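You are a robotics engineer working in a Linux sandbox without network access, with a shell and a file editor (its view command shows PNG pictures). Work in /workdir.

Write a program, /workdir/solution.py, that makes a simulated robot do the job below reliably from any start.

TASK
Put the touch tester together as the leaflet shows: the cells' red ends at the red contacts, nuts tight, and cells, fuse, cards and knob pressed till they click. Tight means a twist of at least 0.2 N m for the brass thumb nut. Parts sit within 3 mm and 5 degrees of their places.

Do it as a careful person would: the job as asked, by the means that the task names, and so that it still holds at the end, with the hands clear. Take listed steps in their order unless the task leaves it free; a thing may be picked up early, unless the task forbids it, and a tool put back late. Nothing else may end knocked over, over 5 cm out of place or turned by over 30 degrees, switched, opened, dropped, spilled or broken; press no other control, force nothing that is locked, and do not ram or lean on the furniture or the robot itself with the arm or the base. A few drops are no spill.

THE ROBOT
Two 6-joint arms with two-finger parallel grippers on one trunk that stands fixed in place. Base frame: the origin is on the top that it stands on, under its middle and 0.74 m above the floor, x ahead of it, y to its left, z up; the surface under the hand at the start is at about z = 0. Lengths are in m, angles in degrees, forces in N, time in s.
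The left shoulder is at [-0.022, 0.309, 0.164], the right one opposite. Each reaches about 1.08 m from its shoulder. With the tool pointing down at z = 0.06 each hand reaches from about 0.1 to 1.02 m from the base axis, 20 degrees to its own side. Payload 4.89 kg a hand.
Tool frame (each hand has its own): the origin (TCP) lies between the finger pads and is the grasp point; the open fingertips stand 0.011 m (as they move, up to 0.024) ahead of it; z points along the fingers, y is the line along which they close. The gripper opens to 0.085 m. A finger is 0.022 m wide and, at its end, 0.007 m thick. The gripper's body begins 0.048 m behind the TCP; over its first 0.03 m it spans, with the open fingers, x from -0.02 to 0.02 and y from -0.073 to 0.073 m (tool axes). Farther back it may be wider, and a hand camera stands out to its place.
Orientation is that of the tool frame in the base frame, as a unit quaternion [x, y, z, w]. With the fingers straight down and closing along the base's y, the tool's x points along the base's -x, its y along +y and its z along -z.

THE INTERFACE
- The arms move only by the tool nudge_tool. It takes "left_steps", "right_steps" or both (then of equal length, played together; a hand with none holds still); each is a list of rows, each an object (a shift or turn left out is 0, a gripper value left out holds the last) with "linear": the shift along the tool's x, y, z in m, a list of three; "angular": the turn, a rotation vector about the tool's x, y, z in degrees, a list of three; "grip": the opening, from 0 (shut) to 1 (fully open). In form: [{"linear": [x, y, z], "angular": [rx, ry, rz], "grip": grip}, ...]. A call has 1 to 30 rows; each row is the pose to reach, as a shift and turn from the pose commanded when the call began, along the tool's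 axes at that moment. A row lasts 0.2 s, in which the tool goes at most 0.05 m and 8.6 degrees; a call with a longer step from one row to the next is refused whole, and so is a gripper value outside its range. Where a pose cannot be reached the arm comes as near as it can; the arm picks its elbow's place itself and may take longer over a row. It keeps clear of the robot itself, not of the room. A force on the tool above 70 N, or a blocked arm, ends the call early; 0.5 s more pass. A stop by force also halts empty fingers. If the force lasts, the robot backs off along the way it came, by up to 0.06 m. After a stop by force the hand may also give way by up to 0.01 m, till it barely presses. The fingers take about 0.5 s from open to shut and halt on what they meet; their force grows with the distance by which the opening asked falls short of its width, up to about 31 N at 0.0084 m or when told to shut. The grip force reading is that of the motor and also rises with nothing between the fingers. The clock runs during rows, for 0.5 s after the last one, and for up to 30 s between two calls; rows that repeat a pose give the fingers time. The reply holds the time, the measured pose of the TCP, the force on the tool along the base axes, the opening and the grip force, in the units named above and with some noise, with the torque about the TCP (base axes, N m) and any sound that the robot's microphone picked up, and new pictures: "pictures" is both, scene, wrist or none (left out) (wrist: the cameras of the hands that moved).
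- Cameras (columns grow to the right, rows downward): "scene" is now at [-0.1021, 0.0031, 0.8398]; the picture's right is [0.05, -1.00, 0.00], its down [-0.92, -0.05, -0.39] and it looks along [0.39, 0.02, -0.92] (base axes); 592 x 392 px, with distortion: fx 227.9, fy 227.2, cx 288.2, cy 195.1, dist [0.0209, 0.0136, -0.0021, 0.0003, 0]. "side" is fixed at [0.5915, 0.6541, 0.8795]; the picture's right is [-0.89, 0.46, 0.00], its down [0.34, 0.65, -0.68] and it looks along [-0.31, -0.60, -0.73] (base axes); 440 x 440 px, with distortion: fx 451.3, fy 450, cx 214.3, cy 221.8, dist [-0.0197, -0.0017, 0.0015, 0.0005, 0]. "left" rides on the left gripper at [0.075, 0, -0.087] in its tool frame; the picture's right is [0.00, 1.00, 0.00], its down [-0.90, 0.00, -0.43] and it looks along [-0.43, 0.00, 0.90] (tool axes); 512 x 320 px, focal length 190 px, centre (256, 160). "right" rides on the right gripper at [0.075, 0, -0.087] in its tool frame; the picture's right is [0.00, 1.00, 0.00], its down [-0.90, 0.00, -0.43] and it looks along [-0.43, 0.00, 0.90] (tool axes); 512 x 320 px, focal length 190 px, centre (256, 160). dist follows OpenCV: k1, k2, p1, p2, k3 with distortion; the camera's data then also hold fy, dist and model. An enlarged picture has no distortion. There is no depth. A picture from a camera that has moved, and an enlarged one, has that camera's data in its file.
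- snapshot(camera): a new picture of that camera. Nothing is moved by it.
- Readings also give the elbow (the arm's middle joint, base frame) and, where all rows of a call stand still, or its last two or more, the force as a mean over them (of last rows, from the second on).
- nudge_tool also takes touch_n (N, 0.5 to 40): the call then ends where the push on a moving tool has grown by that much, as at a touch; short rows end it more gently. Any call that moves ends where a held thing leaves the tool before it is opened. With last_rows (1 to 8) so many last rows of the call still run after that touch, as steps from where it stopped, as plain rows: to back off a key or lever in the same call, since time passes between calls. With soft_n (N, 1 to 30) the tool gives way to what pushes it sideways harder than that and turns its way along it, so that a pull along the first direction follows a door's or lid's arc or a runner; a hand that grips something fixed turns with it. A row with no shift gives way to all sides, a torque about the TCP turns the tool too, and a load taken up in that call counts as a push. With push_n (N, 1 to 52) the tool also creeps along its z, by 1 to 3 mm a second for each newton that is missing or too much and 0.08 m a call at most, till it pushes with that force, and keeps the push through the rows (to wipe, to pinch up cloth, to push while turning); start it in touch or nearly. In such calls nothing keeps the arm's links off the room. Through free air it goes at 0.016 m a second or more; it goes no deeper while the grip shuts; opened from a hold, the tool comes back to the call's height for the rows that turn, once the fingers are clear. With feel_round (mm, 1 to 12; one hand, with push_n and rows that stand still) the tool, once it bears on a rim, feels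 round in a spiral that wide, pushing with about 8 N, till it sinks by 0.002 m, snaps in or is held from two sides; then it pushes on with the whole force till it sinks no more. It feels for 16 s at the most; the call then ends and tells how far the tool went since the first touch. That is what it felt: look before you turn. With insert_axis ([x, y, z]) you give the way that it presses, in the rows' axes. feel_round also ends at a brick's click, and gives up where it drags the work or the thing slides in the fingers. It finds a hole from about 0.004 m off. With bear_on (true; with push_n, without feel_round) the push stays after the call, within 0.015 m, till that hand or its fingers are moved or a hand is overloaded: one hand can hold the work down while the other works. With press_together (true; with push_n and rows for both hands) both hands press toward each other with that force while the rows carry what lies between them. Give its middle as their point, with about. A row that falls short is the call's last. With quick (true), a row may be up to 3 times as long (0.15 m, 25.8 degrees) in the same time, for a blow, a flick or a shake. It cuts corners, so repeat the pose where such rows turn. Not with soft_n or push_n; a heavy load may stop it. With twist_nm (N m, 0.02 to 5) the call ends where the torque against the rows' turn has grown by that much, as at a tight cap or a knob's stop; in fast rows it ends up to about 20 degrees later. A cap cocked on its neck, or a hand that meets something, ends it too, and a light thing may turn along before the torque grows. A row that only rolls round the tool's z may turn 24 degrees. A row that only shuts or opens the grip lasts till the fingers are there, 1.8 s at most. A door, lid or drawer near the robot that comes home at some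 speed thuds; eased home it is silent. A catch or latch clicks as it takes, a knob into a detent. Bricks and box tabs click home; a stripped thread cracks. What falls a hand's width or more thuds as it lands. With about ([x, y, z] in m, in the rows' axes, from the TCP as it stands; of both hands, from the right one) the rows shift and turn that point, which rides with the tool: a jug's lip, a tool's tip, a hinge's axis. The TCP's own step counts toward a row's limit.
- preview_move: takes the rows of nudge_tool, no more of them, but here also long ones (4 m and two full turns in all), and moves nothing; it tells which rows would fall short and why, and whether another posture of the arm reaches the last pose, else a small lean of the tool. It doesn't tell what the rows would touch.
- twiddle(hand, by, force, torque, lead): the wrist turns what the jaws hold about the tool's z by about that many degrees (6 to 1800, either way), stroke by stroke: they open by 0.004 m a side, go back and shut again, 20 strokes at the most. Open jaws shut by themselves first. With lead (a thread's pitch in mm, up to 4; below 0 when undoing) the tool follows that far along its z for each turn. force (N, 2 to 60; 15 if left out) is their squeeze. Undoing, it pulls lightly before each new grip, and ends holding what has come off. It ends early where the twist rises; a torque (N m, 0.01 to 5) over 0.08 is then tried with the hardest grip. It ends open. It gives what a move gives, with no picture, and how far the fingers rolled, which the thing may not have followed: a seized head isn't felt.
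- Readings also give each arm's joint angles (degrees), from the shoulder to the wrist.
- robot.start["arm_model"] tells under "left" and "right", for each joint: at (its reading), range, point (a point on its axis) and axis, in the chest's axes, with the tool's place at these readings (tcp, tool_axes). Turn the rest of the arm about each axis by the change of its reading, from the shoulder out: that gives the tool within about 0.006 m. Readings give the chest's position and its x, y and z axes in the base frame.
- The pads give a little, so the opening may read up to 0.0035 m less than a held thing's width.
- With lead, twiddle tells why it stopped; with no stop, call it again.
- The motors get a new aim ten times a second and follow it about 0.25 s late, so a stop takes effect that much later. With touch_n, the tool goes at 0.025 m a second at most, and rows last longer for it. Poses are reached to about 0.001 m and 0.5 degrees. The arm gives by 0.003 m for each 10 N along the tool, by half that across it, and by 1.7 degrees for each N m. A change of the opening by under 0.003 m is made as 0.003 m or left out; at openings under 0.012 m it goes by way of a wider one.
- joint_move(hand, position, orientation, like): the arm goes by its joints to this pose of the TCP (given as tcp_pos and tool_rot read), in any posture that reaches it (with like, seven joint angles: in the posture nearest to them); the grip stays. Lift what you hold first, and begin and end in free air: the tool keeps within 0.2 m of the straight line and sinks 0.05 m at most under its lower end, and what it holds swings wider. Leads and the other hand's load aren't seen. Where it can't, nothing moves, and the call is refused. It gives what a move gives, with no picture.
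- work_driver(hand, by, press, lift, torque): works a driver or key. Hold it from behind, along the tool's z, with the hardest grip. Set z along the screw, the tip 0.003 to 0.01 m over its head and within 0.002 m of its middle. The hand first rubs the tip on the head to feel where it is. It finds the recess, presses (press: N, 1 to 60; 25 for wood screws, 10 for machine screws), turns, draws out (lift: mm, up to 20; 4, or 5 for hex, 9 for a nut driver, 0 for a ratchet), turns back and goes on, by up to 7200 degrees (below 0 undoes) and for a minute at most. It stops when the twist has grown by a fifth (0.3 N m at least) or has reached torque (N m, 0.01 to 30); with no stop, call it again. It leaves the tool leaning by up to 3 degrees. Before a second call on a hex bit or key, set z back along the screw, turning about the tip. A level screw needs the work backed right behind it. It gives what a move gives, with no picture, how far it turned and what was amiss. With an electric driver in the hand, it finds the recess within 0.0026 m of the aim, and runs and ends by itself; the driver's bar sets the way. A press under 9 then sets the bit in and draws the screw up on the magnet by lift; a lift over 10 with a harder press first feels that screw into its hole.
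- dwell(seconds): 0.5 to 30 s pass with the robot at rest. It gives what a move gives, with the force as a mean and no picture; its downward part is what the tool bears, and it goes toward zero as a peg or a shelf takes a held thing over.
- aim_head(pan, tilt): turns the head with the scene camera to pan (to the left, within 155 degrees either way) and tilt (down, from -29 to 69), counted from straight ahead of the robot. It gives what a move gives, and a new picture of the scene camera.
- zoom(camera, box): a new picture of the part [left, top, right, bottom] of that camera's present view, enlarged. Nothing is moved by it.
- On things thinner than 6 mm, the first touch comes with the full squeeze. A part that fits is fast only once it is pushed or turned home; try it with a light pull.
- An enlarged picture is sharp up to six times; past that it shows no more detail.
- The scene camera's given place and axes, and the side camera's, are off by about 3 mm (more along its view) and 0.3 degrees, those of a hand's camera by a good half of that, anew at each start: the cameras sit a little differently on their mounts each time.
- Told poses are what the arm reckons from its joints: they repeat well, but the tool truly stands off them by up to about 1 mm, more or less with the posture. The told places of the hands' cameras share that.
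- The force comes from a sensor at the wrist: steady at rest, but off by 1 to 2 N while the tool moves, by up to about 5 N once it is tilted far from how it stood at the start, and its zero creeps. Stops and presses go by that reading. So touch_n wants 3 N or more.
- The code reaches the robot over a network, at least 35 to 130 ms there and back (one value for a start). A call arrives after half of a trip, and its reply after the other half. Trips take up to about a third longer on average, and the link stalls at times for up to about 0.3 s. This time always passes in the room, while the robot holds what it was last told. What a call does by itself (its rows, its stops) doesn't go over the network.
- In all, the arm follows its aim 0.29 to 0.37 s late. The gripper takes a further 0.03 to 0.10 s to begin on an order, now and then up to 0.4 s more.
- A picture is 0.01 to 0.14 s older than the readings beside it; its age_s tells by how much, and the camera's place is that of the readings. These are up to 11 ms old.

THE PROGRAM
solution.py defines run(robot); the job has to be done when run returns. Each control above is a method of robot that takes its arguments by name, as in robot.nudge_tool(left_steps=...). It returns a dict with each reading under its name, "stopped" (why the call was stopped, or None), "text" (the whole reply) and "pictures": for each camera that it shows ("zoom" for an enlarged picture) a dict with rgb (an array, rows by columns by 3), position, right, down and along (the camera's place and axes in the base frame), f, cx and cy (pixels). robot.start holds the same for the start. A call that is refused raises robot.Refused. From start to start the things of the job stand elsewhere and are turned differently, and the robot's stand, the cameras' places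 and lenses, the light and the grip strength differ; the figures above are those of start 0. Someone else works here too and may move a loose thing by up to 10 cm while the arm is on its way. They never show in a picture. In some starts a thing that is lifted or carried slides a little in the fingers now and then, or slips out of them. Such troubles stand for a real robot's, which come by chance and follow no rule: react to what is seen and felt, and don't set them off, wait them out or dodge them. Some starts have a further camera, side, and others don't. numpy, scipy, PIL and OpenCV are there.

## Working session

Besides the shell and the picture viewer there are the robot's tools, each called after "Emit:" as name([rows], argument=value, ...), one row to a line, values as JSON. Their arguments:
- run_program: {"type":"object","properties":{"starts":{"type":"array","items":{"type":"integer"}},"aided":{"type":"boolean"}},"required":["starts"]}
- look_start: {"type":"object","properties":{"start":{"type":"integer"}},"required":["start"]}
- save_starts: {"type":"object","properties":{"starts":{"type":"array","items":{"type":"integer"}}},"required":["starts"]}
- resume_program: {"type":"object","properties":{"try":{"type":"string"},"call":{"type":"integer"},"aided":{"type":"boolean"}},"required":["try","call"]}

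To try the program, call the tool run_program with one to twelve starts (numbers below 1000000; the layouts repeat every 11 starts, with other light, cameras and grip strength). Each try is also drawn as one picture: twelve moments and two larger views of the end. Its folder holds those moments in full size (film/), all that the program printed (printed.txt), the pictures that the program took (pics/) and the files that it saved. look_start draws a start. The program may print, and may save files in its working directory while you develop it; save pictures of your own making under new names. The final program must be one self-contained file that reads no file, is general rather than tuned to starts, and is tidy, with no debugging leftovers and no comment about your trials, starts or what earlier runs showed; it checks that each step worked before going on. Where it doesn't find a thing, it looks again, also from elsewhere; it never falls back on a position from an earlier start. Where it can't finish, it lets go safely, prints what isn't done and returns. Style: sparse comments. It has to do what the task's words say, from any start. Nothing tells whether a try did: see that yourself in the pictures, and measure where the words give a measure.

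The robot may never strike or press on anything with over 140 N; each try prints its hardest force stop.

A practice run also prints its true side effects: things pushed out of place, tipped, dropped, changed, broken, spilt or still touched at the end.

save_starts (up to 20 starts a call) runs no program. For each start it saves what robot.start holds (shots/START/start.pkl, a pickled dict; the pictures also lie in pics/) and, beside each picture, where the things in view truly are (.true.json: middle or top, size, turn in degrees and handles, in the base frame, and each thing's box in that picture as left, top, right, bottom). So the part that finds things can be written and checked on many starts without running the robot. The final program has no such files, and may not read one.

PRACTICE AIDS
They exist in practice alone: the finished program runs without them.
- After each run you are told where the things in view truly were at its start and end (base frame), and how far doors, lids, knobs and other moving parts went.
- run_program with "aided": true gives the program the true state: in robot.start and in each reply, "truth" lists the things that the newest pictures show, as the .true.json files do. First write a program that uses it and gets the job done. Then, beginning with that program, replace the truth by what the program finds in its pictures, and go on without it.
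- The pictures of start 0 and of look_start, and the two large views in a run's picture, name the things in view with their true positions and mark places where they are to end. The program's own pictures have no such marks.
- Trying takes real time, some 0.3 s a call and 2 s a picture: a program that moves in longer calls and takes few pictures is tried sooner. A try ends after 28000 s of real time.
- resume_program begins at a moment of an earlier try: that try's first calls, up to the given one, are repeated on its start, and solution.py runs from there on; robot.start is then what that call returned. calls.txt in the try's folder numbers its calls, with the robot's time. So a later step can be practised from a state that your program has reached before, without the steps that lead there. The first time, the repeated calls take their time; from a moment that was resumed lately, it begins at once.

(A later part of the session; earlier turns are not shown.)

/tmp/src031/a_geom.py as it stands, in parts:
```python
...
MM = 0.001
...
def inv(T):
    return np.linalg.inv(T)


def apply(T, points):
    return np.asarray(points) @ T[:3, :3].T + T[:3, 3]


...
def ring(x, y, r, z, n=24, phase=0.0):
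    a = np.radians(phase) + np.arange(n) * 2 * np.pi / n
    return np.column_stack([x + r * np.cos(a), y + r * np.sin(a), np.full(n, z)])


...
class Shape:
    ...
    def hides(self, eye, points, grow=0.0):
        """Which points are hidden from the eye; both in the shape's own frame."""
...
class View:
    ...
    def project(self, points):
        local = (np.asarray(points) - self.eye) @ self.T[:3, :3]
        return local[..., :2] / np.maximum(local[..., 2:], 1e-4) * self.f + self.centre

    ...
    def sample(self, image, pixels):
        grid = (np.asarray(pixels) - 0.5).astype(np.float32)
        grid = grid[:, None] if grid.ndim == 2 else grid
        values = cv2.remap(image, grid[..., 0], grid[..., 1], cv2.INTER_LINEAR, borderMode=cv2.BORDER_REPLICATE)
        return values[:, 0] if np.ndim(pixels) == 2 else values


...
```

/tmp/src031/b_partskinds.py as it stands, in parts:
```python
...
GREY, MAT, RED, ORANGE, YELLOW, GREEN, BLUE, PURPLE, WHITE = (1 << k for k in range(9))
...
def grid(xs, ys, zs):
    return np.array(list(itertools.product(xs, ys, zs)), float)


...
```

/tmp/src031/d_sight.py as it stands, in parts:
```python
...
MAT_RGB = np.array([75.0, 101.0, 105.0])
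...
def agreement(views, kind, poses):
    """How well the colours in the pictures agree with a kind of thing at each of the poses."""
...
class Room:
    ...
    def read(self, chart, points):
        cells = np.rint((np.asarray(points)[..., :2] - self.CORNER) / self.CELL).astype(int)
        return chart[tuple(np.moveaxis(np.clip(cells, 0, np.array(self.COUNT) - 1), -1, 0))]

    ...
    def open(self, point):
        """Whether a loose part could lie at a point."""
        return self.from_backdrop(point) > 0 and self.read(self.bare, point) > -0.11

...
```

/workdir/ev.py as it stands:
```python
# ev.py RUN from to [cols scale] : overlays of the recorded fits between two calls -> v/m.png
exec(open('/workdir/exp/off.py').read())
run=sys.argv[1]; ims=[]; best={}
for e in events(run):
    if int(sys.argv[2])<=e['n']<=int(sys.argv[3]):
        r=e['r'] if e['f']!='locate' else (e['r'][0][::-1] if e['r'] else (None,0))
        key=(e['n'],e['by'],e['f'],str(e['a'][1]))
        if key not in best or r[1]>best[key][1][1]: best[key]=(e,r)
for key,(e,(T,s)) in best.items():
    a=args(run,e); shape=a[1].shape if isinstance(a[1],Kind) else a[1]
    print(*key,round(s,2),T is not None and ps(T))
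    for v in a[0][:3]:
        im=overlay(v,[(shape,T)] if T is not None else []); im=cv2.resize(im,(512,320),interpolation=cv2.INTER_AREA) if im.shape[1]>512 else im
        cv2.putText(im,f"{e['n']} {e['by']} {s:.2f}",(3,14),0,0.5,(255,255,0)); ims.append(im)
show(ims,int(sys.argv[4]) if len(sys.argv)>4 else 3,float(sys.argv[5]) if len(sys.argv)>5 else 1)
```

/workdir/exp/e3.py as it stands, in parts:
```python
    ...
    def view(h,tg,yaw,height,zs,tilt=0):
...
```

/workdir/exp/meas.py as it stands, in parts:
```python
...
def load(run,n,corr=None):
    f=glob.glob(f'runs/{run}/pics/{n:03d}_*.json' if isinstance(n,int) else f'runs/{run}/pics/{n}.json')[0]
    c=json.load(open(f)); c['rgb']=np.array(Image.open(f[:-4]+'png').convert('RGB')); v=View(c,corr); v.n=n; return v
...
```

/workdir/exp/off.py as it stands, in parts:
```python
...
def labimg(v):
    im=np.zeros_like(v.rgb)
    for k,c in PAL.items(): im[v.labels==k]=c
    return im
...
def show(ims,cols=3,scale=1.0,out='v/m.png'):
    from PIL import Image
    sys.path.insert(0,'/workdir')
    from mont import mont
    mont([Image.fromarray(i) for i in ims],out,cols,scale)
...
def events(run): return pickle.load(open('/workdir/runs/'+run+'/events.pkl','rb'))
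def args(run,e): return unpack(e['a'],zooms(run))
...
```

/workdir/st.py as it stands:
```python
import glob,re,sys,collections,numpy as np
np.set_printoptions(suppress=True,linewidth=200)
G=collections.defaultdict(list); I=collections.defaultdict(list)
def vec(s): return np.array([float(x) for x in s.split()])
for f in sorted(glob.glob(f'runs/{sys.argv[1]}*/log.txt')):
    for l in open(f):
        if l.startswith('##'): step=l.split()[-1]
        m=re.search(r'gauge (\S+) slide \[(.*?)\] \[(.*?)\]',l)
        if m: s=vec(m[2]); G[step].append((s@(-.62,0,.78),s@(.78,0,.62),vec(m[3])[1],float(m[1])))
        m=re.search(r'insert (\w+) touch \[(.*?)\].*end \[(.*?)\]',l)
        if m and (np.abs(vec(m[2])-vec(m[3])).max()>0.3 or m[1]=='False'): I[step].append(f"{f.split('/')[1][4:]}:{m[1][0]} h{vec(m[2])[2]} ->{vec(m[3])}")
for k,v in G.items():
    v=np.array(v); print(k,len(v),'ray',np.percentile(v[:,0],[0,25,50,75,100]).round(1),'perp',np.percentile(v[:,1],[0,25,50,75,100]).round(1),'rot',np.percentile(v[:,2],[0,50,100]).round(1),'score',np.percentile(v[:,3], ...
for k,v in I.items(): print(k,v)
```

View /workdir/v/m.png

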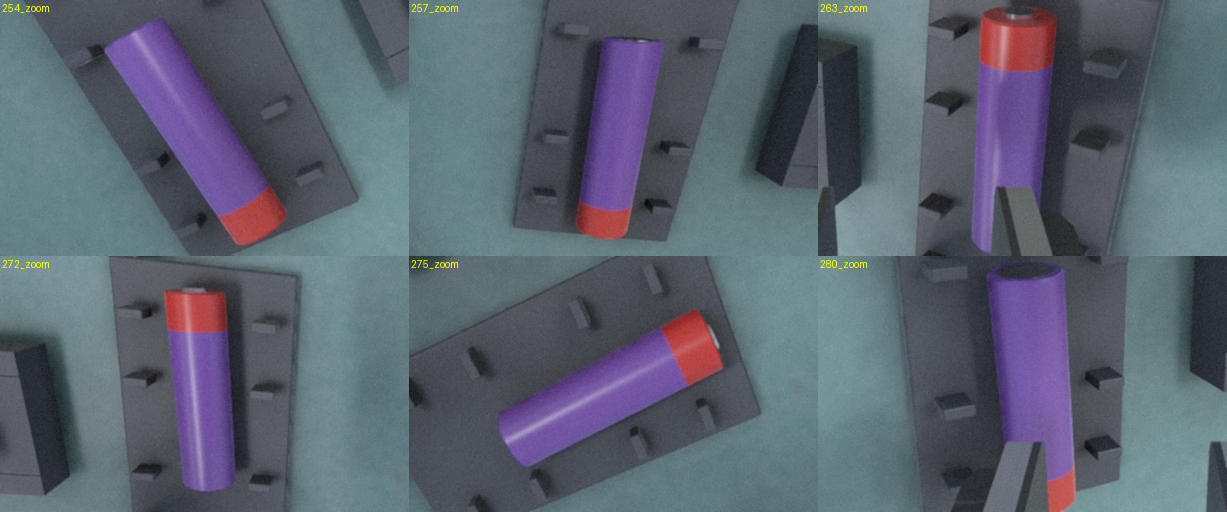

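```bash
cd /workdir && python - <<'E'
import json,glob
seen={}
for f in sorted(glob.glob('shots/*/pics/*.true.json'))+sorted(glob.glob('shots/*/*.true.json')):
    d=json.load(open(f)); 
    L=d if isinstance(d,list) else d.get('things',d)
    for t in L:
        if 'rest' in t['name'] or 'holder' in t['name'] or 'mat' in t['name']:
            seen.setdefault(t['name'],{})[f.split('/')[1]]=(t.get('centre'),t.get('size'),t.get('yaw'))
for k,v in seen.items():
    print(k)
    for a,b in list(v.items())[:12]: print('  ',a,b)
E
grep -A4 "cell$" runs/030_start4/log.txt runs/031_start31/log.txt | cut -c1-170; cat exp/off.py
```

```text
slotted card holder
   10 ([0.304, -0.382, 0.009], [0.17, 0.05, 0.018], -91.0)
   7 ([0.372, -0.013, 0.009], [0.17, 0.05, 0.018], -90.0)
cell rest
   3 ([0.362, -0.388, 0.007], [0.06, 0.11, 0.013], -81.0)
runs/030_start4/log.txt:## 1 cell
runs/030_start4/log.txt- [159] inspect cell right True [ 302.1 -419.8   14.3] [ 0.   2.1 -2.6] err [-1.3  0.2  1.4]
runs/030_start4/log.txt- [168] took right w18/18.0 lean 12 c23
runs/030_start4/log.txt- [175] gauge 0.79 slide [-1.5  0.   2.6] [ 0.1 -2.4 -0.3] err [-0.1  0.  -1. ]
runs/030_start4/log.txt-  [179] nudge_tool | heard: snap
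--
runs/030_start4/log.txt:## 2 cell
runs/030_start4/log.txt- [199] inspect cell right True [ 401.6 -399.8    9. ] [-0.   0.  12.1] err [-0.8  0.1  0. ]
runs/030_start4/log.txt- [208] took right w18/18.0 lean 0 c1
runs/030_start4/log.txt- [212] unit moved [-0.2  1.4  0.2] [ 0. -0.  0.]
runs/030_start4/log.txt- [216] gauge 0.72 slide [ 0.  -0.   1.2] [-0.  -0.2  0.1] err [-0.8  0.7 -1. ]
--
runs/031_start31/log.txt:## 1 cell
runs/031_start31/log.txt- [147] inspect cell right True [ 125.  -243.3   12.2] [ -0.   -0.1 -18.4] err [-1.4 -0.2 -0.8]
runs/031_start31/log.txt- [156] took right w18/17.9 lean 18 c107
runs/031_start31/log.txt- [162] unit moved [-0.3 -0.9  0.2] [ 0.  -0.  -0.1]
runs/031_start31/log.txt- [166] gauge 0.77 slide [-0.4  0.1  2.4] [-0.   0.1  0.2] err [-0.4 -0.6 -0.5]
--
runs/031_start31/log.txt:## 2 cell
runs/031_start31/log.txt- [190] inspect cell right True [ 469.9 -149.6    9. ] [  0.   -0.  164.8] err [ 0.2 -0.7  0. ]
runs/031_start31/log.txt- [199] took right w18/17.9 lean 0 c19
runs/031_start31/log.txt- [210] gauge 0.81 slide [0.3 0.  0.2] [-0.  -0.2  0. ] err [-0.3 -0.7 -0.4]
runs/031_start31/log.txt-  [214] nudge_tool | heard: snap
import pickle,glob,sys,json,os,time
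import numpy as np, cv2
src=''.join(open(f).read() for f in sorted(glob.glob('/workdir/src/[a-z]_*.py')))
exec(compile(src,'src','exec'))
def loadsurvey(d):
    log,truth=pickle.load(open(d+'/survey.pkl','rb'))
    views=[]
    for e in log:
        t=e['told']
        v=View(dict(rgb=e['rgb'],f=e['f'],cx=e['c'][0],cy=e['c'][1],position=t[:3,3],right=t[:3,0],down=t[:3,1],along=t[:3,2]))
        v.T=e['T']; v.tool=e['tool']; v.hand=e['hand']; v.poses=e['poses']; v.width=e['width']
        v.screens=[(gripper_shape(v.width),v.tool)]
        views.append(v)
    if len(views)>12:
        out=[]
        for k in range(0,len(views),4):
            a,b,c,d=views[k:k+4]
            rgb=np.vstack([np.hstack([a.rgb,b.rgb]),np.hstack([c.rgb,d.rgb])[80:]]); t=a.told
            v=View(dict(rgb=rgb,f=a.f,cx=a.centre[0],cy=a.centre[1],position=t[:3,3],right=t[:3,0],down=t[:3,1],along=t[:3,2]))
            for n in 'T tool hand poses width screens'.split(): setattr(v,n,getattr(a,n))
            out.append(v)
        views=out
    return views
def truth(s):
    sys.path.insert(0,'/workdir')
    from truths import things
    out=[]
    for k in (s%11,s%11+11):
        if k<20:
            for t in things(k):
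                if not any(t['name']==o['name'] and np.allclose(t['centre'],o['centre'],atol=0.01) for o in out): out.append(t)
    return out
RUNS=sorted(d for d in glob.glob('/workdir/runs/0[01]*_start*') if os.path.exists(d+'/survey.pkl') and '008' not in d)
def startof(d): return int(d.split('start')[-1])
CH={'left':Chain([0.06,0.42,0.164]),'right':Chain([0.06,-0.42,0.164])}
def prep(views):
    mats={h:mat_colour([v for v in views if v.hand==h] or views) for h in CH}
    for v in views:
        caps={h:CH[h].links(CH[h].solve(v.poses[h]))[0][0] for h in CH}
        v.bars=np.vstack([STAND]+[c[:7] if h==v.hand else c for h,c in caps.items()])
        paint(v,mats[v.hand])
    return views
TN={'cover':'tester cover','chassis':'touch tester chassis','board':'main board','cell':'cell','nut':'brass thumb nut','knob':'round knob','fuse':'fuse'}
def truthof(tr,name): return [t for t in tr if t['name']==TN.get(name,name.replace(' card',' model card'))]
PAL={GREY:(70,70,70),MAT:(0,110,110),RED:(255,0,0),ORANGE:(255,130,0),YELLOW:(255,255,0),GREEN:(0,255,0),BLUE:(0,0,255),PURPLE:(200,0,255),WHITE:(255,255,255)}
def labimg(v):
    im=np.zeros_like(v.rgb)
    for k,c in PAL.items(): im[v.labels==k]=c
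    return im
def undump(e):
    t=e['told']
    v=View(dict(rgb=e['rgb'],f=e['f'],cx=e['c'][0],cy=e['c'][1],position=t[:3,3],right=t[:3,0],down=t[:3,1],along=t[:3,2]))
    v.T=e['T']; v.tool=e['tool']; v.bars=e['bars']; v.labels=e['labels']
    v.screens=[(Shape(hiding=[c*1000 for c in cs]),T) for cs,T in e['screens']]
    return v
def overlay(v,items,gain=1.3):
    im=np.clip(v.rgb*gain,0,255).astype(np.uint8).copy()
    for shape,T in items:
        _,_,p,_=edge_samples(v,shape,T,3.0)
        for x,y in v.project(apply(T,p)): im[min(int(y),im.shape[0]-1),min(int(x),im.shape[1]-1)]=(255,0,255)
    return im
def show(ims,cols=3,scale=1.0,out='v/m.png'):
    from PIL import Image
    sys.path.insert(0,'/workdir')
    from mont import mont
    mont([Image.fromarray(i) for i in ims],out,cols,scale)
class FakeArm(Arm):
    def __init__(self,name,room):
        self.name,self.room,self.chain=name,room,CH[name]; self.load=None; self.width=85; room.feet.append(self.chain.base)
        self.T=pose(np.array([0.4,-0.52,0.35])*self.chain.flip,DOWN); self.aim=self.T.copy(); self.home=self.T.copy(); self.at_home=self.body()
def fakeworld(d):
    D=pickle.load(open(d+'/look.pkl','rb')); room=Room()
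    room.mat,room.wall,room.cartons,room.leaflet=D['room']; room.bare=room.measure(room.mat)
    room.things=[Thing(KINDS[n],T) for n,T0,T,_ in D['close']]
    arms=[FakeArm(n,room) for n in ('left','right')]; arms[0].other,arms[1].other=arms[::-1]
    return room,arms
LOOKS=sorted(glob.glob('/workdir/runs/01[12]_start*'),key=lambda d:startof(d)%11)
def stateworld(path):
    st=pickle.load(open('/workdir/runs/'+path,'rb')); room=Room()
    room.mat,room.wall,room.cartons,room.leaflet=st['room']; room.chart([])
    for n,T,seat in st['things']:
        t=Thing(KINDS[n],T); t.seat=seat; room.add(t)
    arms=[FakeArm(n,room) for n in ('left','right')]; arms[0].other,arms[1].other=arms[::-1]
    for a,d in zip(arms,st['arms']): vars(a).update(d); a.T=a.aim.copy()
    return room,arms
def why(arm,goal,n=8):
    for q in itertools.islice(arm.ways(arm.aim,goal),n):
        if not within_limits(q,1.5).all(): bad=~within_limits(q,1.5); print('limits',np.flatnonzero(bad)[[0,-1]],len(q),q[bad][0].round()); continue
        if np.abs(np.diff(q,axis=0)).max()>12: print('jump'); continue
        r,o=arm.room_gaps(q,arm.width,arm.load),arm.own_gaps(q,arm.width,arm.load)
        print('room',(r[[0,r.argmin(),-1]]*1000).round(),r.argmin(),'own',(o[[0,o.argmin(),-1]]*1000).round(),o.argmin(),len(q))
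def zooms(run):
    run='/workdir/runs/'+run
    calls=[l.split() for l in open(run+'/calls.txt')]
    z=[int(c[0]) for c in calls if c[-1]=='zoom']
    p=sorted(glob.glob(run+'/pics/*zoom.png'),key=lambda f:int(f.split('/')[-1].split('_')[0]))
    return dict(zip(z,p))
def shot(f):
    j=json.load(open(f[:-3]+'json')); j['rgb']=cv2.imread(f)[:,:,::-1].copy(); return j
class Replay:
    def __init__(s,run,calls): z=zooms(run); s.shots=[shot(z[c]) for c in calls]
    def zoom(s,**k): return {'pictures':{'zoom':s.shots.pop(0)}}
def replayed(arm,run,calls,width):
    arm.robot=Replay(run,calls); arm.width=width; arm.T=arm.aim=View(arm.robot.shots[0]).told@inv(arm.mount)
    return arm.picture(*[(0,0,1,1)]*len(calls))
def unpack(x,z):
    if isinstance(x,list): return [unpack(y,z) for y in x]
    if isinstance(x,dict):
        if 'view' in x:
            shots=[shot(z[c]) for c in x['view']]; t=[s['rgb'] for s in shots]
            v=View({**shots[0],'rgb':np.vstack([np.hstack(t[:2]),np.hstack(t[2:])]) if len(t)==4 else t[0]})
            v.T,v.tool,v.bars,v.width,v.arm=x['T'],x['tool'],x['bars'],x['width'],x['arm']; scr=[tuple(s) for s in unpack(x['screens'],z)]
            v.screens=[s for s in scr if s[0] in (CARTONS,LEAFLET_SCREEN)]+scr[:1]; paint(v,x['mat']); v.screens=scr
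            return v
        if 'shape' in x: t=x['shape']; return None if t is None else eval(t) if isinstance(t,str) else eval(t[0])(t[1])
        if 'kind' in x: return KINDS[x['kind']]
        if 'thing' in x: t=Thing(KINDS[x['thing']],x['T']); t.seat=x['seat']; return t
        return {k:unpack(y,z) for k,y in x.items()}
    return x
def events(run): return pickle.load(open('/workdir/runs/'+run+'/events.pkl','rb'))
def args(run,e): return unpack(e['a'],zooms(run))
def ps(T): return '%s %s' % ((T[:3, 3] * 1000).round(1), rotvec(T[:3, :3]).round(1))
```

```bash
cd /workdir && python ev.py 031_start23 196 400 3 0.8; ls runs/031_start23 runs/031_start23/film
```

```text
210 search locate {'kind': 'cell'} 0 False
265 search locate {'kind': 'cell'} 0 False
343 search locate {'kind': 'cell'} 0 False
runs/031_start23:
calls.txt
events.pkl
film
film.png
log.txt
pics
printed.txt
s1.st
solution.py

runs/031_start23/film:
00_0s.png
01_21s.png
02_51s.png
03_68s.png
04_99s.png
05_128s.png
06_155s.png
07_197s.png
08_234s.png
09_280s.png
10_350s.png
11_398s.png
```

View /workdir/v/m.png

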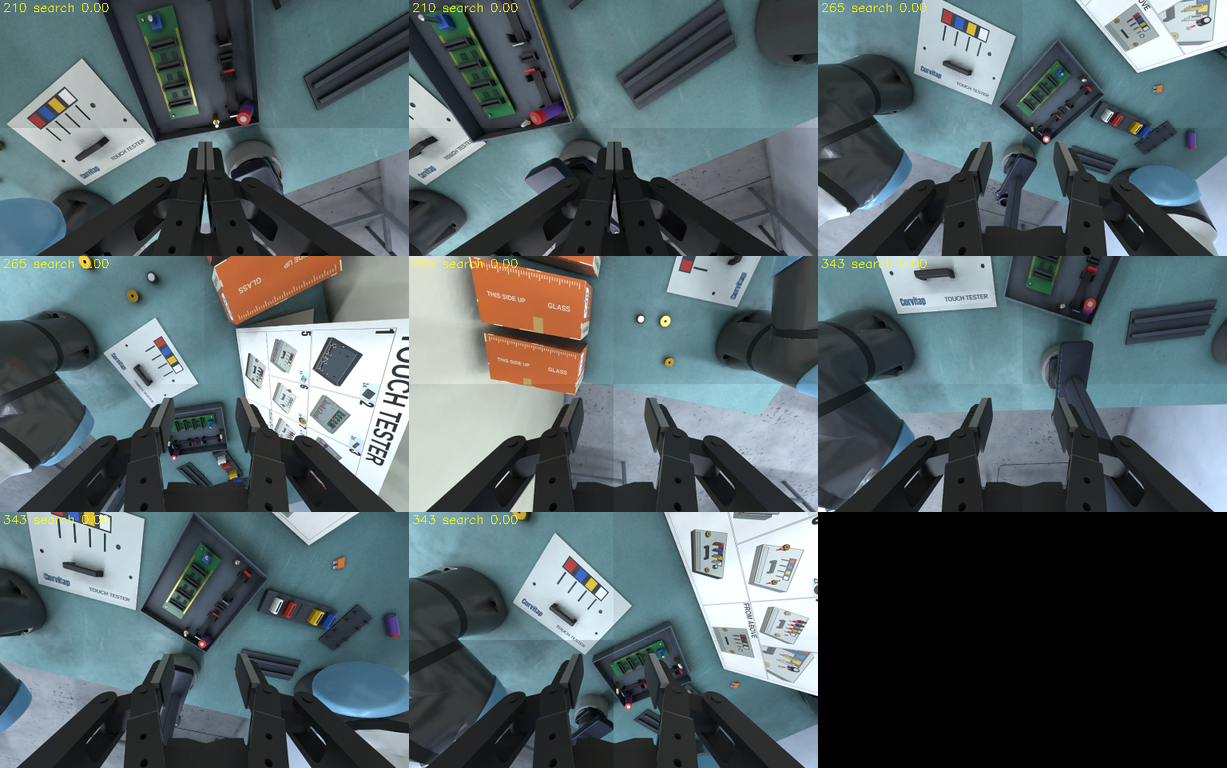

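```bash
cd /workdir && for f in runs/03[01]*/log.txt; do echo "== $f"; awk '/^## 4/{p=1} /^## 5/{p=0} p' $f | grep -E "took|gauge|insert|observe|laid|since" | sed -E 's/ +/ /g' | cut -c1-140; done; python st.py 031
```

```text
== runs/030_start0/log.txt
== runs/030_start1/log.txt
 [357] took left w11.6/12.1 lean 20 c16
 [376] gauge 0.88 slide [-0.9 0. -0.3] [0. 0. 0.] err [ 0.2 -0. 0.5]
 [380] insert True touch [0. 0.3 0.2] F [ 0.5 0.9 -2.1] end [0. 0.3 0.2] F [ 0.5 0.9 -2.1] 
 [386] observe [-0.6 0.1 0.3] [-0.2 0. -0. ]
== runs/030_start10/log.txt
 [496] took right w11.6/11.6 lean 0 c0
 [515] gauge 0.86 slide [-0.9 0.1 -0.5] [ 0.4 -0.5 -0.1] err [ 0.4 -0.7 -0.6]
 [519] insert True touch [ 0.7 0.3 -0.2] F [ 0. 0.5 -2.2] end [ 0.7 0.3 -0.2] F [ 0. 0.5 -2.2] 
 [525] observe [ 0.6 -0.2 0.2] [-0.1 0.1 -0. ]
== runs/030_start4/log.txt
 [312] took left w11.6/11.9 lean 20 c26
 [331] gauge 0.87 slide [-0.9 -0. -0.2] [-0. -0.1 -0. ] err [-0.1 0.2 -0.7]
 [335] insert True touch [-0.4 0. 0.2] F [ 0. 0.7 -3.2] end [-0.4 0. 0.2] F [ 0. 0.7 -3.2] 
 [341] observe [ 0.7 -0.1 0.3] [-0. 0.1 -0.1]
== runs/030_start5/log.txt
 [356] took right w11.6/11.5 lean 0 c1
 [376] gauge 0.89 slide [ 0.2 -0. 0.2] [0.3 0.6 0. ] err [-0.2 0.1 0.2]
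 [380] insert True touch [ 0. 0.1 -0.3] F [ 1.2 -0.1 -1. ] end [ 0. 0.1 -0.3] F [ 1.2 -0.1 -1. ] 
 [386] observe [ 0.3 -0.2 0. ] [-0. 0.1 0. ]
== runs/030_start6/log.txt
 [274] took left w11.6/11.7 lean 0 c3
 [294] gauge 0.89 slide [-0.8 -0. 0.3] [ 0.1 -0.4 -0. ] err [ 0.1 1. -0.7]
 [298] insert True touch [ 0.2 -0.8 0.5] F [ 0. -0.8 -1.6] end [ 0.2 -0.8 0.5] F [ 0. -0.8 -1.6] 
 [304] observe [-0.8 0.6 0.2] [ 0.1 -0. -0. ]
== runs/030_start7/log.txt
 [285] took left w11.6/11.7 lean 10 c13
 [305] gauge 0.88 slide [ 0.4 -0. -0.5] [ 0.7 -0.5 0.2] err [0.9 0.3 0.6]
 [309] insert True touch [ 0.1 -0.5 -0.4] F [-1.2 -0.8 -1.1] end [ 0.1 -0.5 -0.4] F [-1.2 -0.8 -1.1] 
 [315] observe [-0. -0.2 -0.4] [ 0.1 0. -0.2]
== runs/030_start8/log.txt
 [283] took left w11.6/12.0 lean 30 c19
 [302] gauge 0.92 slide [0.1 0.1 0.4] [0. 0.1 0. ] err [ 0.3 -0.4 -0.3]
 [306] insert True touch [-0.6 0.2 0.7] F [ 0.6 0.3 -0.9] end [-0.6 0.2 0.7] F [ 0.6 0.3 -0.9] 
 [312] observe [-0.7 -0.4 0.1] [-0. 0. -0.2]
== runs/030_start9/log.txt
 [356] took left w64/64.0 lean 38 c21
 [364] gauge 0.64 slide [ 0.5 -0.1 0.8] [ 0.2 -4.1 0.1] err [-0.9 -0.8 0.8]
 [368] laid down at [ 335. -300.]
 [391] took right w11.6/11.5 lean 0 c9
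 [412] gauge 0.89 slide [-0.1 0.1 0.3] [ 0. -0.2 0. ] err [-0.3 0.9 -0. ]
 [416] insert True touch [-0.2 0.3 0.1] F [-0.4 -0.2 -2.9] end [-0.2 0.3 0.1] F [-0.4 -0.2 -2.9] 
 [422] observe [ 0.4 -0.1 0.2] [-0.1 -0. 0.2]
== runs/031_start0/log.txt
 [298] took left w11.6/11.5 lean 0 c9
 [318] gauge 0.88 slide [-0.6 0. -0.3] [-0.1 -0.1 0. ] err [ 0.2 -0.5 0.4]
 [322] insert True touch [ 0.1 -0. 0.3] F [ 0.4 -0.3 -2.3] end [ 0.1 -0. 0.3] F [ 0.4 -0.3 -2.3] 
 [328] observe [ 0.3 -0.2 0.2] [-0.1 0. -0.1]
== runs/031_start10/log.txt
 [360] took right w11.6/11.6 lean 0 c0
 [379] gauge 0.87 slide [-0.4 0.1 3.4] [ 0.3 -0.5 -0.1] err [-0.7 -1. 0.5]
 [384] nudge_tool | the right tool went since the first touch: [-0.0014, -0.005, -0.0043]
 [385] insert False touch [0.1 0.1 7.6] F [ 0.1 -0.2 -2.2] end [-4.7 -6.1 32. ] F [-0.2 0. -3. ] 
 [405] gauge 0.88 slide [-0.4 0.1 4.6] [ 0.1 -1.4 -0.1] err [-0.5 -1.3 1.5]
 [410] nudge_tool | the right tool went since the first touch: [-0.0015, -0.0028, -0.0152] / stopped in row 4 (right hand): it sank and bear
 [411] insert False touch [-0.3 0.1 18.3] F [-0.6 0. -1.8] end [-2. -2.5 33.7] F [-0.6 -0.6 -2.8] 
 [430] gauge 0.88 slide [-0.9 0.1 5. ] [-0.2 -2. 0. ] err [-0.1 -1.4 1.4]
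 [435] nudge_tool | the right tool went since the first touch: [-0.0019, -0.0022, -0.0152] / stopped in row 4 (right hand): it sank and bear
 [436] insert False touch [ 0.6 -0.5 17.4] F [-0.9 -0.7 -1.3] end [-1.6 -2.1 33.9] F [-0.7 -0.2 -2.7] 
 [443] gauge 0.87 slide [-1.1 0. 5.3] [-0.1 -2.7 0. ] err [-0.3 -0. 0.3]
 [447] laid down at [210. 119.]
 [471] took left w11.6/11.6 lean 0 c4
 [490] gauge 0.89 slide [-0.2 -0.1 4.9] [ 0.2 0.2 -0. ] err [ 1.1 -0.6 -0.7]
 [494] insert True touch [-0.6 0.1 1.5] F [-0.4 -0.5 -1.6] end [-0.6 0.1 1.5] F [-0.4 -0.5 -1.6] 
 [500] observe [0.7 0.2 1.3] [ 0.3 -0. -0.2]
== runs/031_start23/log.txt
== runs/031_start24/log.txt
 [300] took left w11.6/11.6 lean 0 c8
 [320] gauge 0.84 slide [-0.4 -0. -1.3] [-0.4 -1.6 -0.1] err [-0.4 0.2 -0.2]
 [324] insert True touch [-0.5 0.2 0.2] F [-0.4 0.2 -2.1] end [-0.5 0.2 0.2] F [-0.4 0.2 -2.1] 
 [330] observe [0.1 0.7 0.4] [-0.1 -0.2 -0.1]
== runs/031_start26/log.txt
== runs/031_start28/log.txt
 [293] took left w11.6/11.5 lean 0 c3
 [313] gauge 0.87 slide [-0.4 -0.1 8.8] [ 0.2 -0. -0. ] err [0.5 0.3 0.4]
 [317] insert True touch [-0.1 0.1 0.1] F [ 0.1 -0.4 -1.5] end [-0.1 0.1 0.1] F [ 0.1 -0.4 -1.5] 
 [323] observe [0.4 1.1 0.2] [-0.1 -0.2 0.1]
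== runs/031_start29/log.txt
 [303] took left w11.6/11.6 lean 10 c13
 [323] gauge 0.89 slide [-0.3 0. -0.7] [ 0.1 -0.3 0. ] err [ 0.2 -0.2 0.1]
 [328] nudge_tool | the left tool went since the first touch: [-0.0012, 0.0006, -0.0002] / stopped in row 4 (left hand): it sank and bears a
 [328] insert True touch [ 0.2 -0. 14.6] F [-0.4 0.7 -2.7] end [-1.4 0.8 0.2] F [-0.1 1.5 3.8] 
 [334] observe [-0.2 -0.5 0.2] [-0. -0.1 -0.1]
== runs/031_start31/log.txt
 [304] took left w64/64.1 lean 30 c19
 [311] gauge 0.70 slide [-0.1 0.1 0.2] [0. 0.2 0.2] err [ 0.8 -0.1 -0.7]
 [315] laid down at [ 360. -356.]
 [336] took right w11.6/11.5 lean 0 c5
 [356] gauge 0.90 slide [0.4 0.1 0.4] [ 0.3 -0.1 0.1] err [-0.1 -0.6 0.2]
 [360] insert True touch [0.4 0.4 0.2] F [-1.1 -0.7 -2.6] end [0.4 0.4 0.2] F [-1.1 -0.7 -2.6] 
 [366] observe [ 0.1 0.1 -0.1] [-0.2 -0.3 0.1]
== runs/031_start36/log.txt
 [296] took left w11.6/11.7 lean 0 c2
 [315] gauge 0.88 slide [-0. -0. 4.9] [ 0.1 0.5 -0. ] err [-0.7 0. -0.9]
 [320] nudge_tool | the left tool went since the first touch: [0.0005, -0.0007, -0.0052] / stopped in row 4 (left hand): it sank and bears a
 [321] insert False touch [-0.1 -0.1 15.1] F [ 0.1 -0.6 -2.3] end [ 0.6 -0.8 33.9] F [ 0. -0.5 -3.3] 
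 [340] gauge 0.87 slide [-0.2 0. 4.8] [ 0.4 2.4 -0. ] err [ 0.1 0.3 -1.1]
 [344] insert True touch [ 0.6 -0.2 0.5] F [-0.2 0. -1.8] end [ 0.6 -0.2 0.5] F [-0.2 0. -1.8] 
 [350] observe [ 0.8 -0.6 0.1] [-0.1 -0.1 -0.1]
== runs/031_start5/log.txt
 [356] took right w11.6/11.5 lean 0 c1
 [376] gauge 0.89 slide [-0.1 -0. 0. ] [ 0.2 0.1 -0. ] err [ 0.6 -0.5 -0.5]
 [380] insert True touch [-0.3 0.2 -0.1] F [ 0.1 -0.4 -1.2] end [-0.3 0.2 -0.1] F [ 0.1 -0.4 -1.2] 
 [386] observe [-0.1 -0.3 0.1] [-0.1 0.1 0.2]
== runs/031_start8/log.txt
 [334] took left w11.6/12.0 lean 30 c19
 [353] gauge 0.92 slide [0.6 0.1 0.4] [-0. -0. -0.1] err [-0.6 0.7 -0.7]
 [357] insert True touch [-0.3 -0.3 0.7] F [ 0. 0.6 -1.4] end [-0.3 -0.3 0.7] F [ 0. 0.6 -1.4] 
 [363] observe [-0.9 -0.7 -0.1] [-0. 0. 0.1]
board 12 ray [-0.4  0.3  0.6  0.9  1.4] perp [-0.2  0.1  0.5  0.7  1.2] rot [-4.9 -0.2  0.7] score [0.58 0.64]
cell 20 ray [-0.4 -0.   0.3  0.7  2.1] perp [-1.1  0.   0.2  0.4  1.2] rot [-1.5 -0.1  1.9] score [0.64 0.76]
fuse 18 ray [-1.  -0.4 -0.   0.4  1.1] perp [-1.  -0.1  0.1  0.7  1.9] rot [-9.9 -1.2  1. ] score [0.47 0.64]
cover 15 ray [-0.8  0.1  2.9  3.9  7.1] perp [-1.1 -0.   1.8  2.7  5.1] rot [-2.7 -0.1  2.4] score [0.7  0.88]
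nut 20 ray [-0.8 -0.1  0.2  0.3  0.8] perp [-1.1 -0.3  0.2  0.4  0.8] rot [-2.2  0.6  1.3] score [0.51 0.76]
card 37 ray [-0.5 -0.1  0.3  0.8  3.1] perp [-0.5 -0.   0.4  0.6  2.5] rot [-2.  -0.3  3.3] score [0.57 0.71]
knob 10 ray [-2.2  0.   0.4  0.5  1.5] perp [-1.6 -0.5 -0.3  0.3  0.6] rot [-4.   0.2  3.5] score [0.63 0.7 ]
board ['start10:T h2.0 ->[ 0.6 -0.4  0.2]', 'start23:F h3.0 ->[-0.8 -1.3 52.3]', 'start5:T h2.5 ->[ 0.8 -1.9  1.6]']
cover ['start10:F h7.6 ->[-4.7 -6.1 32. ]', 'start10:F h18.3 ->[-2.  -2.5 33.7]', 'start10:F h17.4 ->[-1.6 -2.1 33.9]', 'start29:T h14.6 ->[-1.4  0.8  0.2]', 'start36:F h15.1 ->[ 0.6 -0.8 33.9]']
nut ['start10:T h11.7 ->[-0.1  0.8  5.3]', 'start28:T h10.5 ->[-0.7  0.4  5.6]', 'start31:T h13.0 ->[-0.4  0.3  6.6]']
knob ['start10:T h11.3 ->[0.8 1.6 1.3]', 'start28:T h9.9 ->[-0.4  0.2 -0.7]', 'start8:T h10.7 ->[1.5 1.2 1.3]']
card ['start24:F h17.8 ->[-1.2 -1.7 54.5]']
fuse ['start31:T h6.7 ->[3.7 1.7 5.5]']
```

```bash
cd /workdir && python ev.py 031_start31 85 100 3 0.8; python - <<'E'
exec(open('/workdir/exp/off.py').read())
import collections
M=collections.defaultdict(list)
for d in sorted(glob.glob('runs/031*')):
    for e in events(d[5:]):
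        if e['f']=='locate' and e['by']=='inspect': M[e['a'][1]['kind']].append(round(e['r'][0][0],2) if e['r'] else 0)
for k,v in M.items(): print(k,sorted(v))
E
```

```text
92 inspect locate {'kind': 'board'} 0.18 [ 144.1 -101.     8.3] [  1.1  -6.  -10.5]
92 sighting refine {'kind': 'board'} 0.64 [ 144.1 -101.1    8.3] [  0.8  -6.  -10.5]
100 inspect locate {'kind': 'board'} 0.56 [ 144.6 -101.1    7.9] [  0.9  -5.8 -10.2]
100 sighting refine {'kind': 'board'} 0.6 [ 144.6 -101.1    7.9] [  0.8  -5.8 -10.2]
chassis [np.float64(0.43), np.float64(0.5), np.float64(0.5), np.float64(0.51), np.float64(0.51), np.float64(0.52), np.float64(0.53), np.float64(0.55), np.float64(0.57), np.float64(0.63), np.float64(0.68)]
board [np.float64(0.18), np.float64(0.3), np.float64(0.35), np.float64(0.36), np.float64(0.4), np.float64(0.41), np.float64(0.45), np.float64(0.45), np.float64(0.46), np.float64(0.46), np.float64(0.53), np.float64(0.53), np.float64(0.54), np.float64(0.56), np.float64(0.58), np.float64(0.63)]
cell [0, 0, np.float64(0.48), np.float64(0.49), np.float64(0.52), np.float64(0.53), np.float64(0.54), np.float64(0.54), np.float64(0.55), np.float64(0.55), np.float64(0.56), np.float64(0.57), np.float64(0.58), np.float64(0.58), np.float64(0.58), np.float64(0.59), np.float64(0.6), np.float64(0.6), np.float64(0.6), np.float64(0.6), np.float64(0.62), np.float64(0.62), np.float64(0.62), np.float64(0.62), np.float64(0.65), np.float64(0.65), np.float64(0.66), np.float64(0.67), np.float64(0.69), np.float64(0.69), np.float64(0.69), np.float64(0.7), np.float64(0.72), np.float64(0.72), np.float64(0.72), np.float64(0.73), np.float64(0.76), np.float64(0.78)]
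fuse [np.float64(0.37), np.float64(0.59), np.float64(0.61), np.float64(0.64), np.float64(0.68), np.float64(0.7), np.float64(0.72), np.float64(0.75), np.float64(0.76)]
cover [np.float64(0.78), np.float64(0.87), np.float64(0.9), np.float64(0.9), np.float64(0.91), np.float64(0.91), np.float64(0.91), np.float64(0.92), np.float64(0.93), np.float64(0.94), np.float64(0.94)]
nut [np.float64(0.44), np.float64(0.46), np.float64(0.46), np.float64(0.47), np.float64(0.47), np.float64(0.53), np.float64(0.56), np.float64(0.58), np.float64(0.59), np.float64(0.6), np.float64(0.61), np.float64(0.66), np.float64(0.67), np.float64(0.68), np.float64(0.68), np.float64(0.72), np.float64(0.72), np.float64(0.72), np.float64(0.75), np.float64(0.78), np.float64(0.85)]
red card [np.float64(0.58), np.float64(0.6), np.float64(0.61), np.float64(0.62), np.float64(0.63), np.float64(0.64), np.float64(0.65), np.float64(0.66), np.float64(0.7)]
blue card [np.float64(0.56), np.float64(0.6), np.float64(0.62), np.float64(0.63), np.float64(0.7), np.float64(0.75), np.float64(0.77), np.float64(0.77), np.float64(0.79)]
yellow card [np.float64(0.67), np.float64(0.69), np.float64(0.71), np.float64(0.76), np.float64(0.77), np.float64(0.78), np.float64(0.79), np.float64(0.84), np.float64(0.88)]
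white card [np.float64(0.48), np.float64(0.64), np.float64(0.64), np.float64(0.65), np.float64(0.67), np.float64(0.68), np.float64(0.68), np.float64(0.72), np.float64(0.74)]
knob [np.float64(0.31), np.float64(0.33), np.float64(0.36), np.float64(0.39), np.float64(0.39), np.float64(0.4), np.float64(0.4), np.float64(0.42), np.float64(0.42), np.float64(0.43), np.float64(0.43), np.float64(0.43), np.float64(0.47), np.float64(0.49), np.float64(0.49), np.float64(0.57), np.float64(0.58), np.float64(0.59), np.float64(0.6), np.float64(0.63), np.float64(0.66)]
```

```bash
cd /workdir && python - <<'E'
exec(open('/workdir/exp/off.py').read())
ims=[]
for run,n in (('031_start31',92),('031_start31',100)):
    e=[e for e in events(run) if e['n']==n and e['f']=='locate'][0]; a=args(run,e)
    T=e['r'][0][1]
    for v in a[0]:
        im=labimg(v); k=a[1]
        for (x,y),c in zip(v.project(apply(T,k.probes)),k.colours): cv2.circle(im,(int(x),int(y)),3,(255,0,255),1)
        ims+= [cv2.resize(v.rgb,(512,320)),cv2.resize(im,(512,320))]
show(ims,4,0.7)
E
```

```text
(no output)
```

View /workdir/v/m.png

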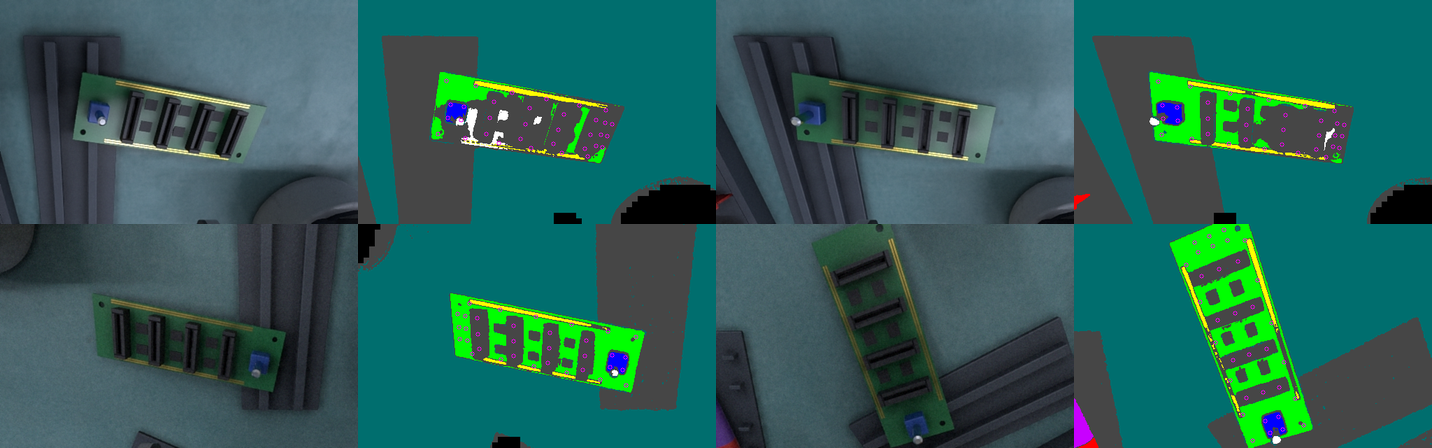

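```bash
cd /workdir && cat > exp/lab.py <<'E'
# lab.py kind runprefix [max] : labels of the inspections of a kind
exec(open('/workdir/exp/off.py').read())
ims=[]
for d in sorted(glob.glob('runs/'+sys.argv[2]+'*')):
    run=d[5:]
    for e in [e for e in events(run) if e['by']=='inspect' and e['f']=='locate' and e['a'][1]['kind']==sys.argv[1] and e['r']][:1]:
        a=args(run,e); T=e['r'][0][1]; k=a[1]
        print(run,e['n'],round(e['r'][0][0],2),agreement(a[0],k,T[None]).round(2), [int(np.median(v.rgb[v.labels==MAT][:,2])) for v in a[0]])
        for v in a[0][:1]:
            im=labimg(v)
            for (x,y),c in zip(v.project(apply(T,k.probes)),k.colours): cv2.circle(im,(int(x),int(y)),3,(255,0,255),1)
            ims+= [cv2.resize(v.rgb,(512,320)),cv2.resize(im,(512,320))]
show(ims,6,0.5)
E
python exp/lab.py knob 031
```

```text
031_start0 668 0.6 [0.93] [74, 92]
031_start10 884 0.43 [0.94] [78, 81]
031_start24 680 0.66 [0.95] [90, 90]
031_start28 678 0.63 [0.95] [106, 110]
031_start29 679 0.59 [0.93] [88, 88]
031_start31 725 0.57 [0.91] [104, 84]
031_start36 679 0.49 [0.92] [72, 75]
031_start5 718 0.58 [0.93] [96, 82]
031_start8 708 0.42 [0.94] [95, 87]
```

View /workdir/v/m.png

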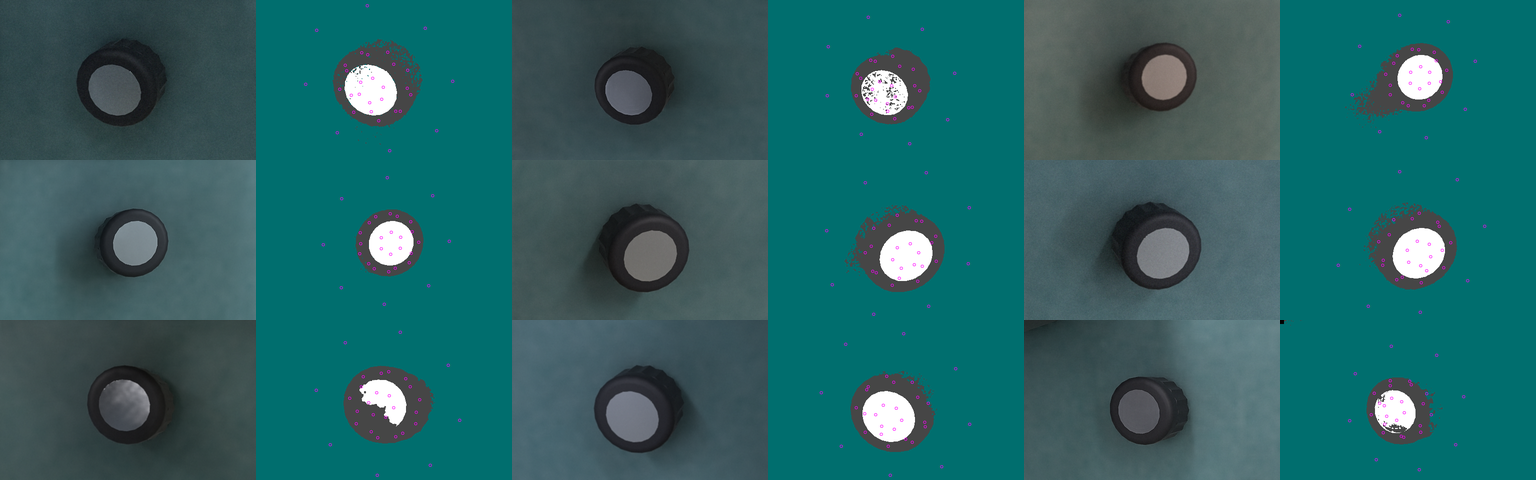

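```bash
cd /workdir && python - <<'E'
exec(open('/workdir/exp/off.py').read())
import collections
def light(view,mat):
    rgb = cv2.GaussianBlur((view.rgb * MAT_RGB / mat).astype(np.float32), (0, 0), 0.8)
    h, s, v = cv2.split(cv2.cvtColor(rgb, cv2.COLOR_RGB2HSV))
    share = (view.colours == MAT).astype(np.float32)
    lit, cover = (cv2.GaussianBlur(cv2.resize(a, (64, 40), interpolation=cv2.INTER_AREA), (0, 0), 4) for a in (share * v, share))
    return v/cv2.resize((lit + 0.002 * MAT_RGB[2]) / (cover + 0.002), tuple(view.size)),s
P={'knob':dict(ring=ring(0,0,8.3,16,12),side=ring(0,0,10.8,8,12),cap=ring(0,0,4,16,12),shadow=ring(0,0,14,0,12)),
   'cover':dict(plate=grid((-80,80),(-60,0),[3]),handle=grid((-20,0,20),[-30],[28])),
   'chassis':dict(floor=grid((-80,0,80),(-10,70),[8])),
   'fuse':dict(blade=grid([0],(-4.7,4.7),(2,4,6))),
   'white card':dict(head=grid([0],(-8,0,8),[42]))}
R=collections.defaultdict(list)
for d in sorted(glob.glob('runs/031*')):
    run=d[5:]
    for name in P:
      for e in [e for e in events(run) if e['by']=='inspect' and e['f']=='locate' and e['a'][1]['kind']==name and e['r']][:1]:
        a=args(run,e); T=e['r'][0][1]; k=a[1]
        for v,raw in zip(a[0],e['a'][0]):
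            r,s=light(v,raw['mat'])
            for n,p in P[name].items():
                p=p*MM; ok=~k.shape.hides(apply(inv(T),v.eye),p,-0.3*MM) if n!='blade' else np.ones(len(p),bool)
                if ok.any(): R[name,n]+=list(v.sample(r,v.project(apply(T,p[ok])))); R[name,n,'s']+=list(v.sample(s,v.project(apply(T,p[ok]))))
for k,v in R.items(): print(k,len(v),np.percentile(v,[0,5,25,50,75,95,100]).round(2))
E
```

```text
('knob', 'ring') 216 [0.39 0.45 0.49 0.55 0.6  0.75 0.94]
('knob', 'ring', 's') 216 [0.03 0.05 0.08 0.11 0.13 0.16 0.22]
('knob', 'side') 113 [0.36 0.4  0.49 0.55 0.61 0.74 1.  ]
('knob', 'side', 's') 113 [0.04 0.06 0.15 0.21 0.25 0.3  0.33]
('knob', 'cap') 216 [1.15 1.19 1.5  1.77 2.03 2.37 3.38]
('knob', 'cap', 's') 216 [0.02 0.03 0.05 0.09 0.12 0.17 0.21]
('knob', 'shadow') 160 [0.39 0.74 0.9  0.97 1.   1.05 1.1 ]
('knob', 'shadow', 's') 160 [0.07 0.22 0.26 0.28 0.3  0.33 0.37]
('cover', 'plate') 72 [1.13 1.43 1.59 1.68 1.74 1.94 2.09]
('cover', 'plate', 's') 72 [0.   0.01 0.05 0.06 0.06 0.09 0.1 ]
('cover', 'handle') 54 [0.4  0.43 0.47 0.51 0.57 0.63 0.78]
('cover', 'handle', 's') 54 [0.03 0.05 0.08 0.1  0.12 0.15 0.16]
('chassis', 'floor') 132 [0.54 0.6  0.71 0.81 0.91 1.02 1.13]
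('chassis', 'floor', 's') 132 [0.1  0.15 0.19 0.21 0.23 0.25 0.26]
('fuse', 'blade') 108 [0.36 0.57 1.35 1.45 1.56 1.87 2.1 ]
('fuse', 'blade', 's') 108 [0.02 0.03 0.04 0.05 0.06 0.18 0.64]
('white card', 'head') 54 [0.46 0.47 0.56 0.6  0.72 0.81 0.88]
('white card', 'head', 's') 54 [0.05 0.07 0.08 0.1  0.11 0.13 0.14]
```

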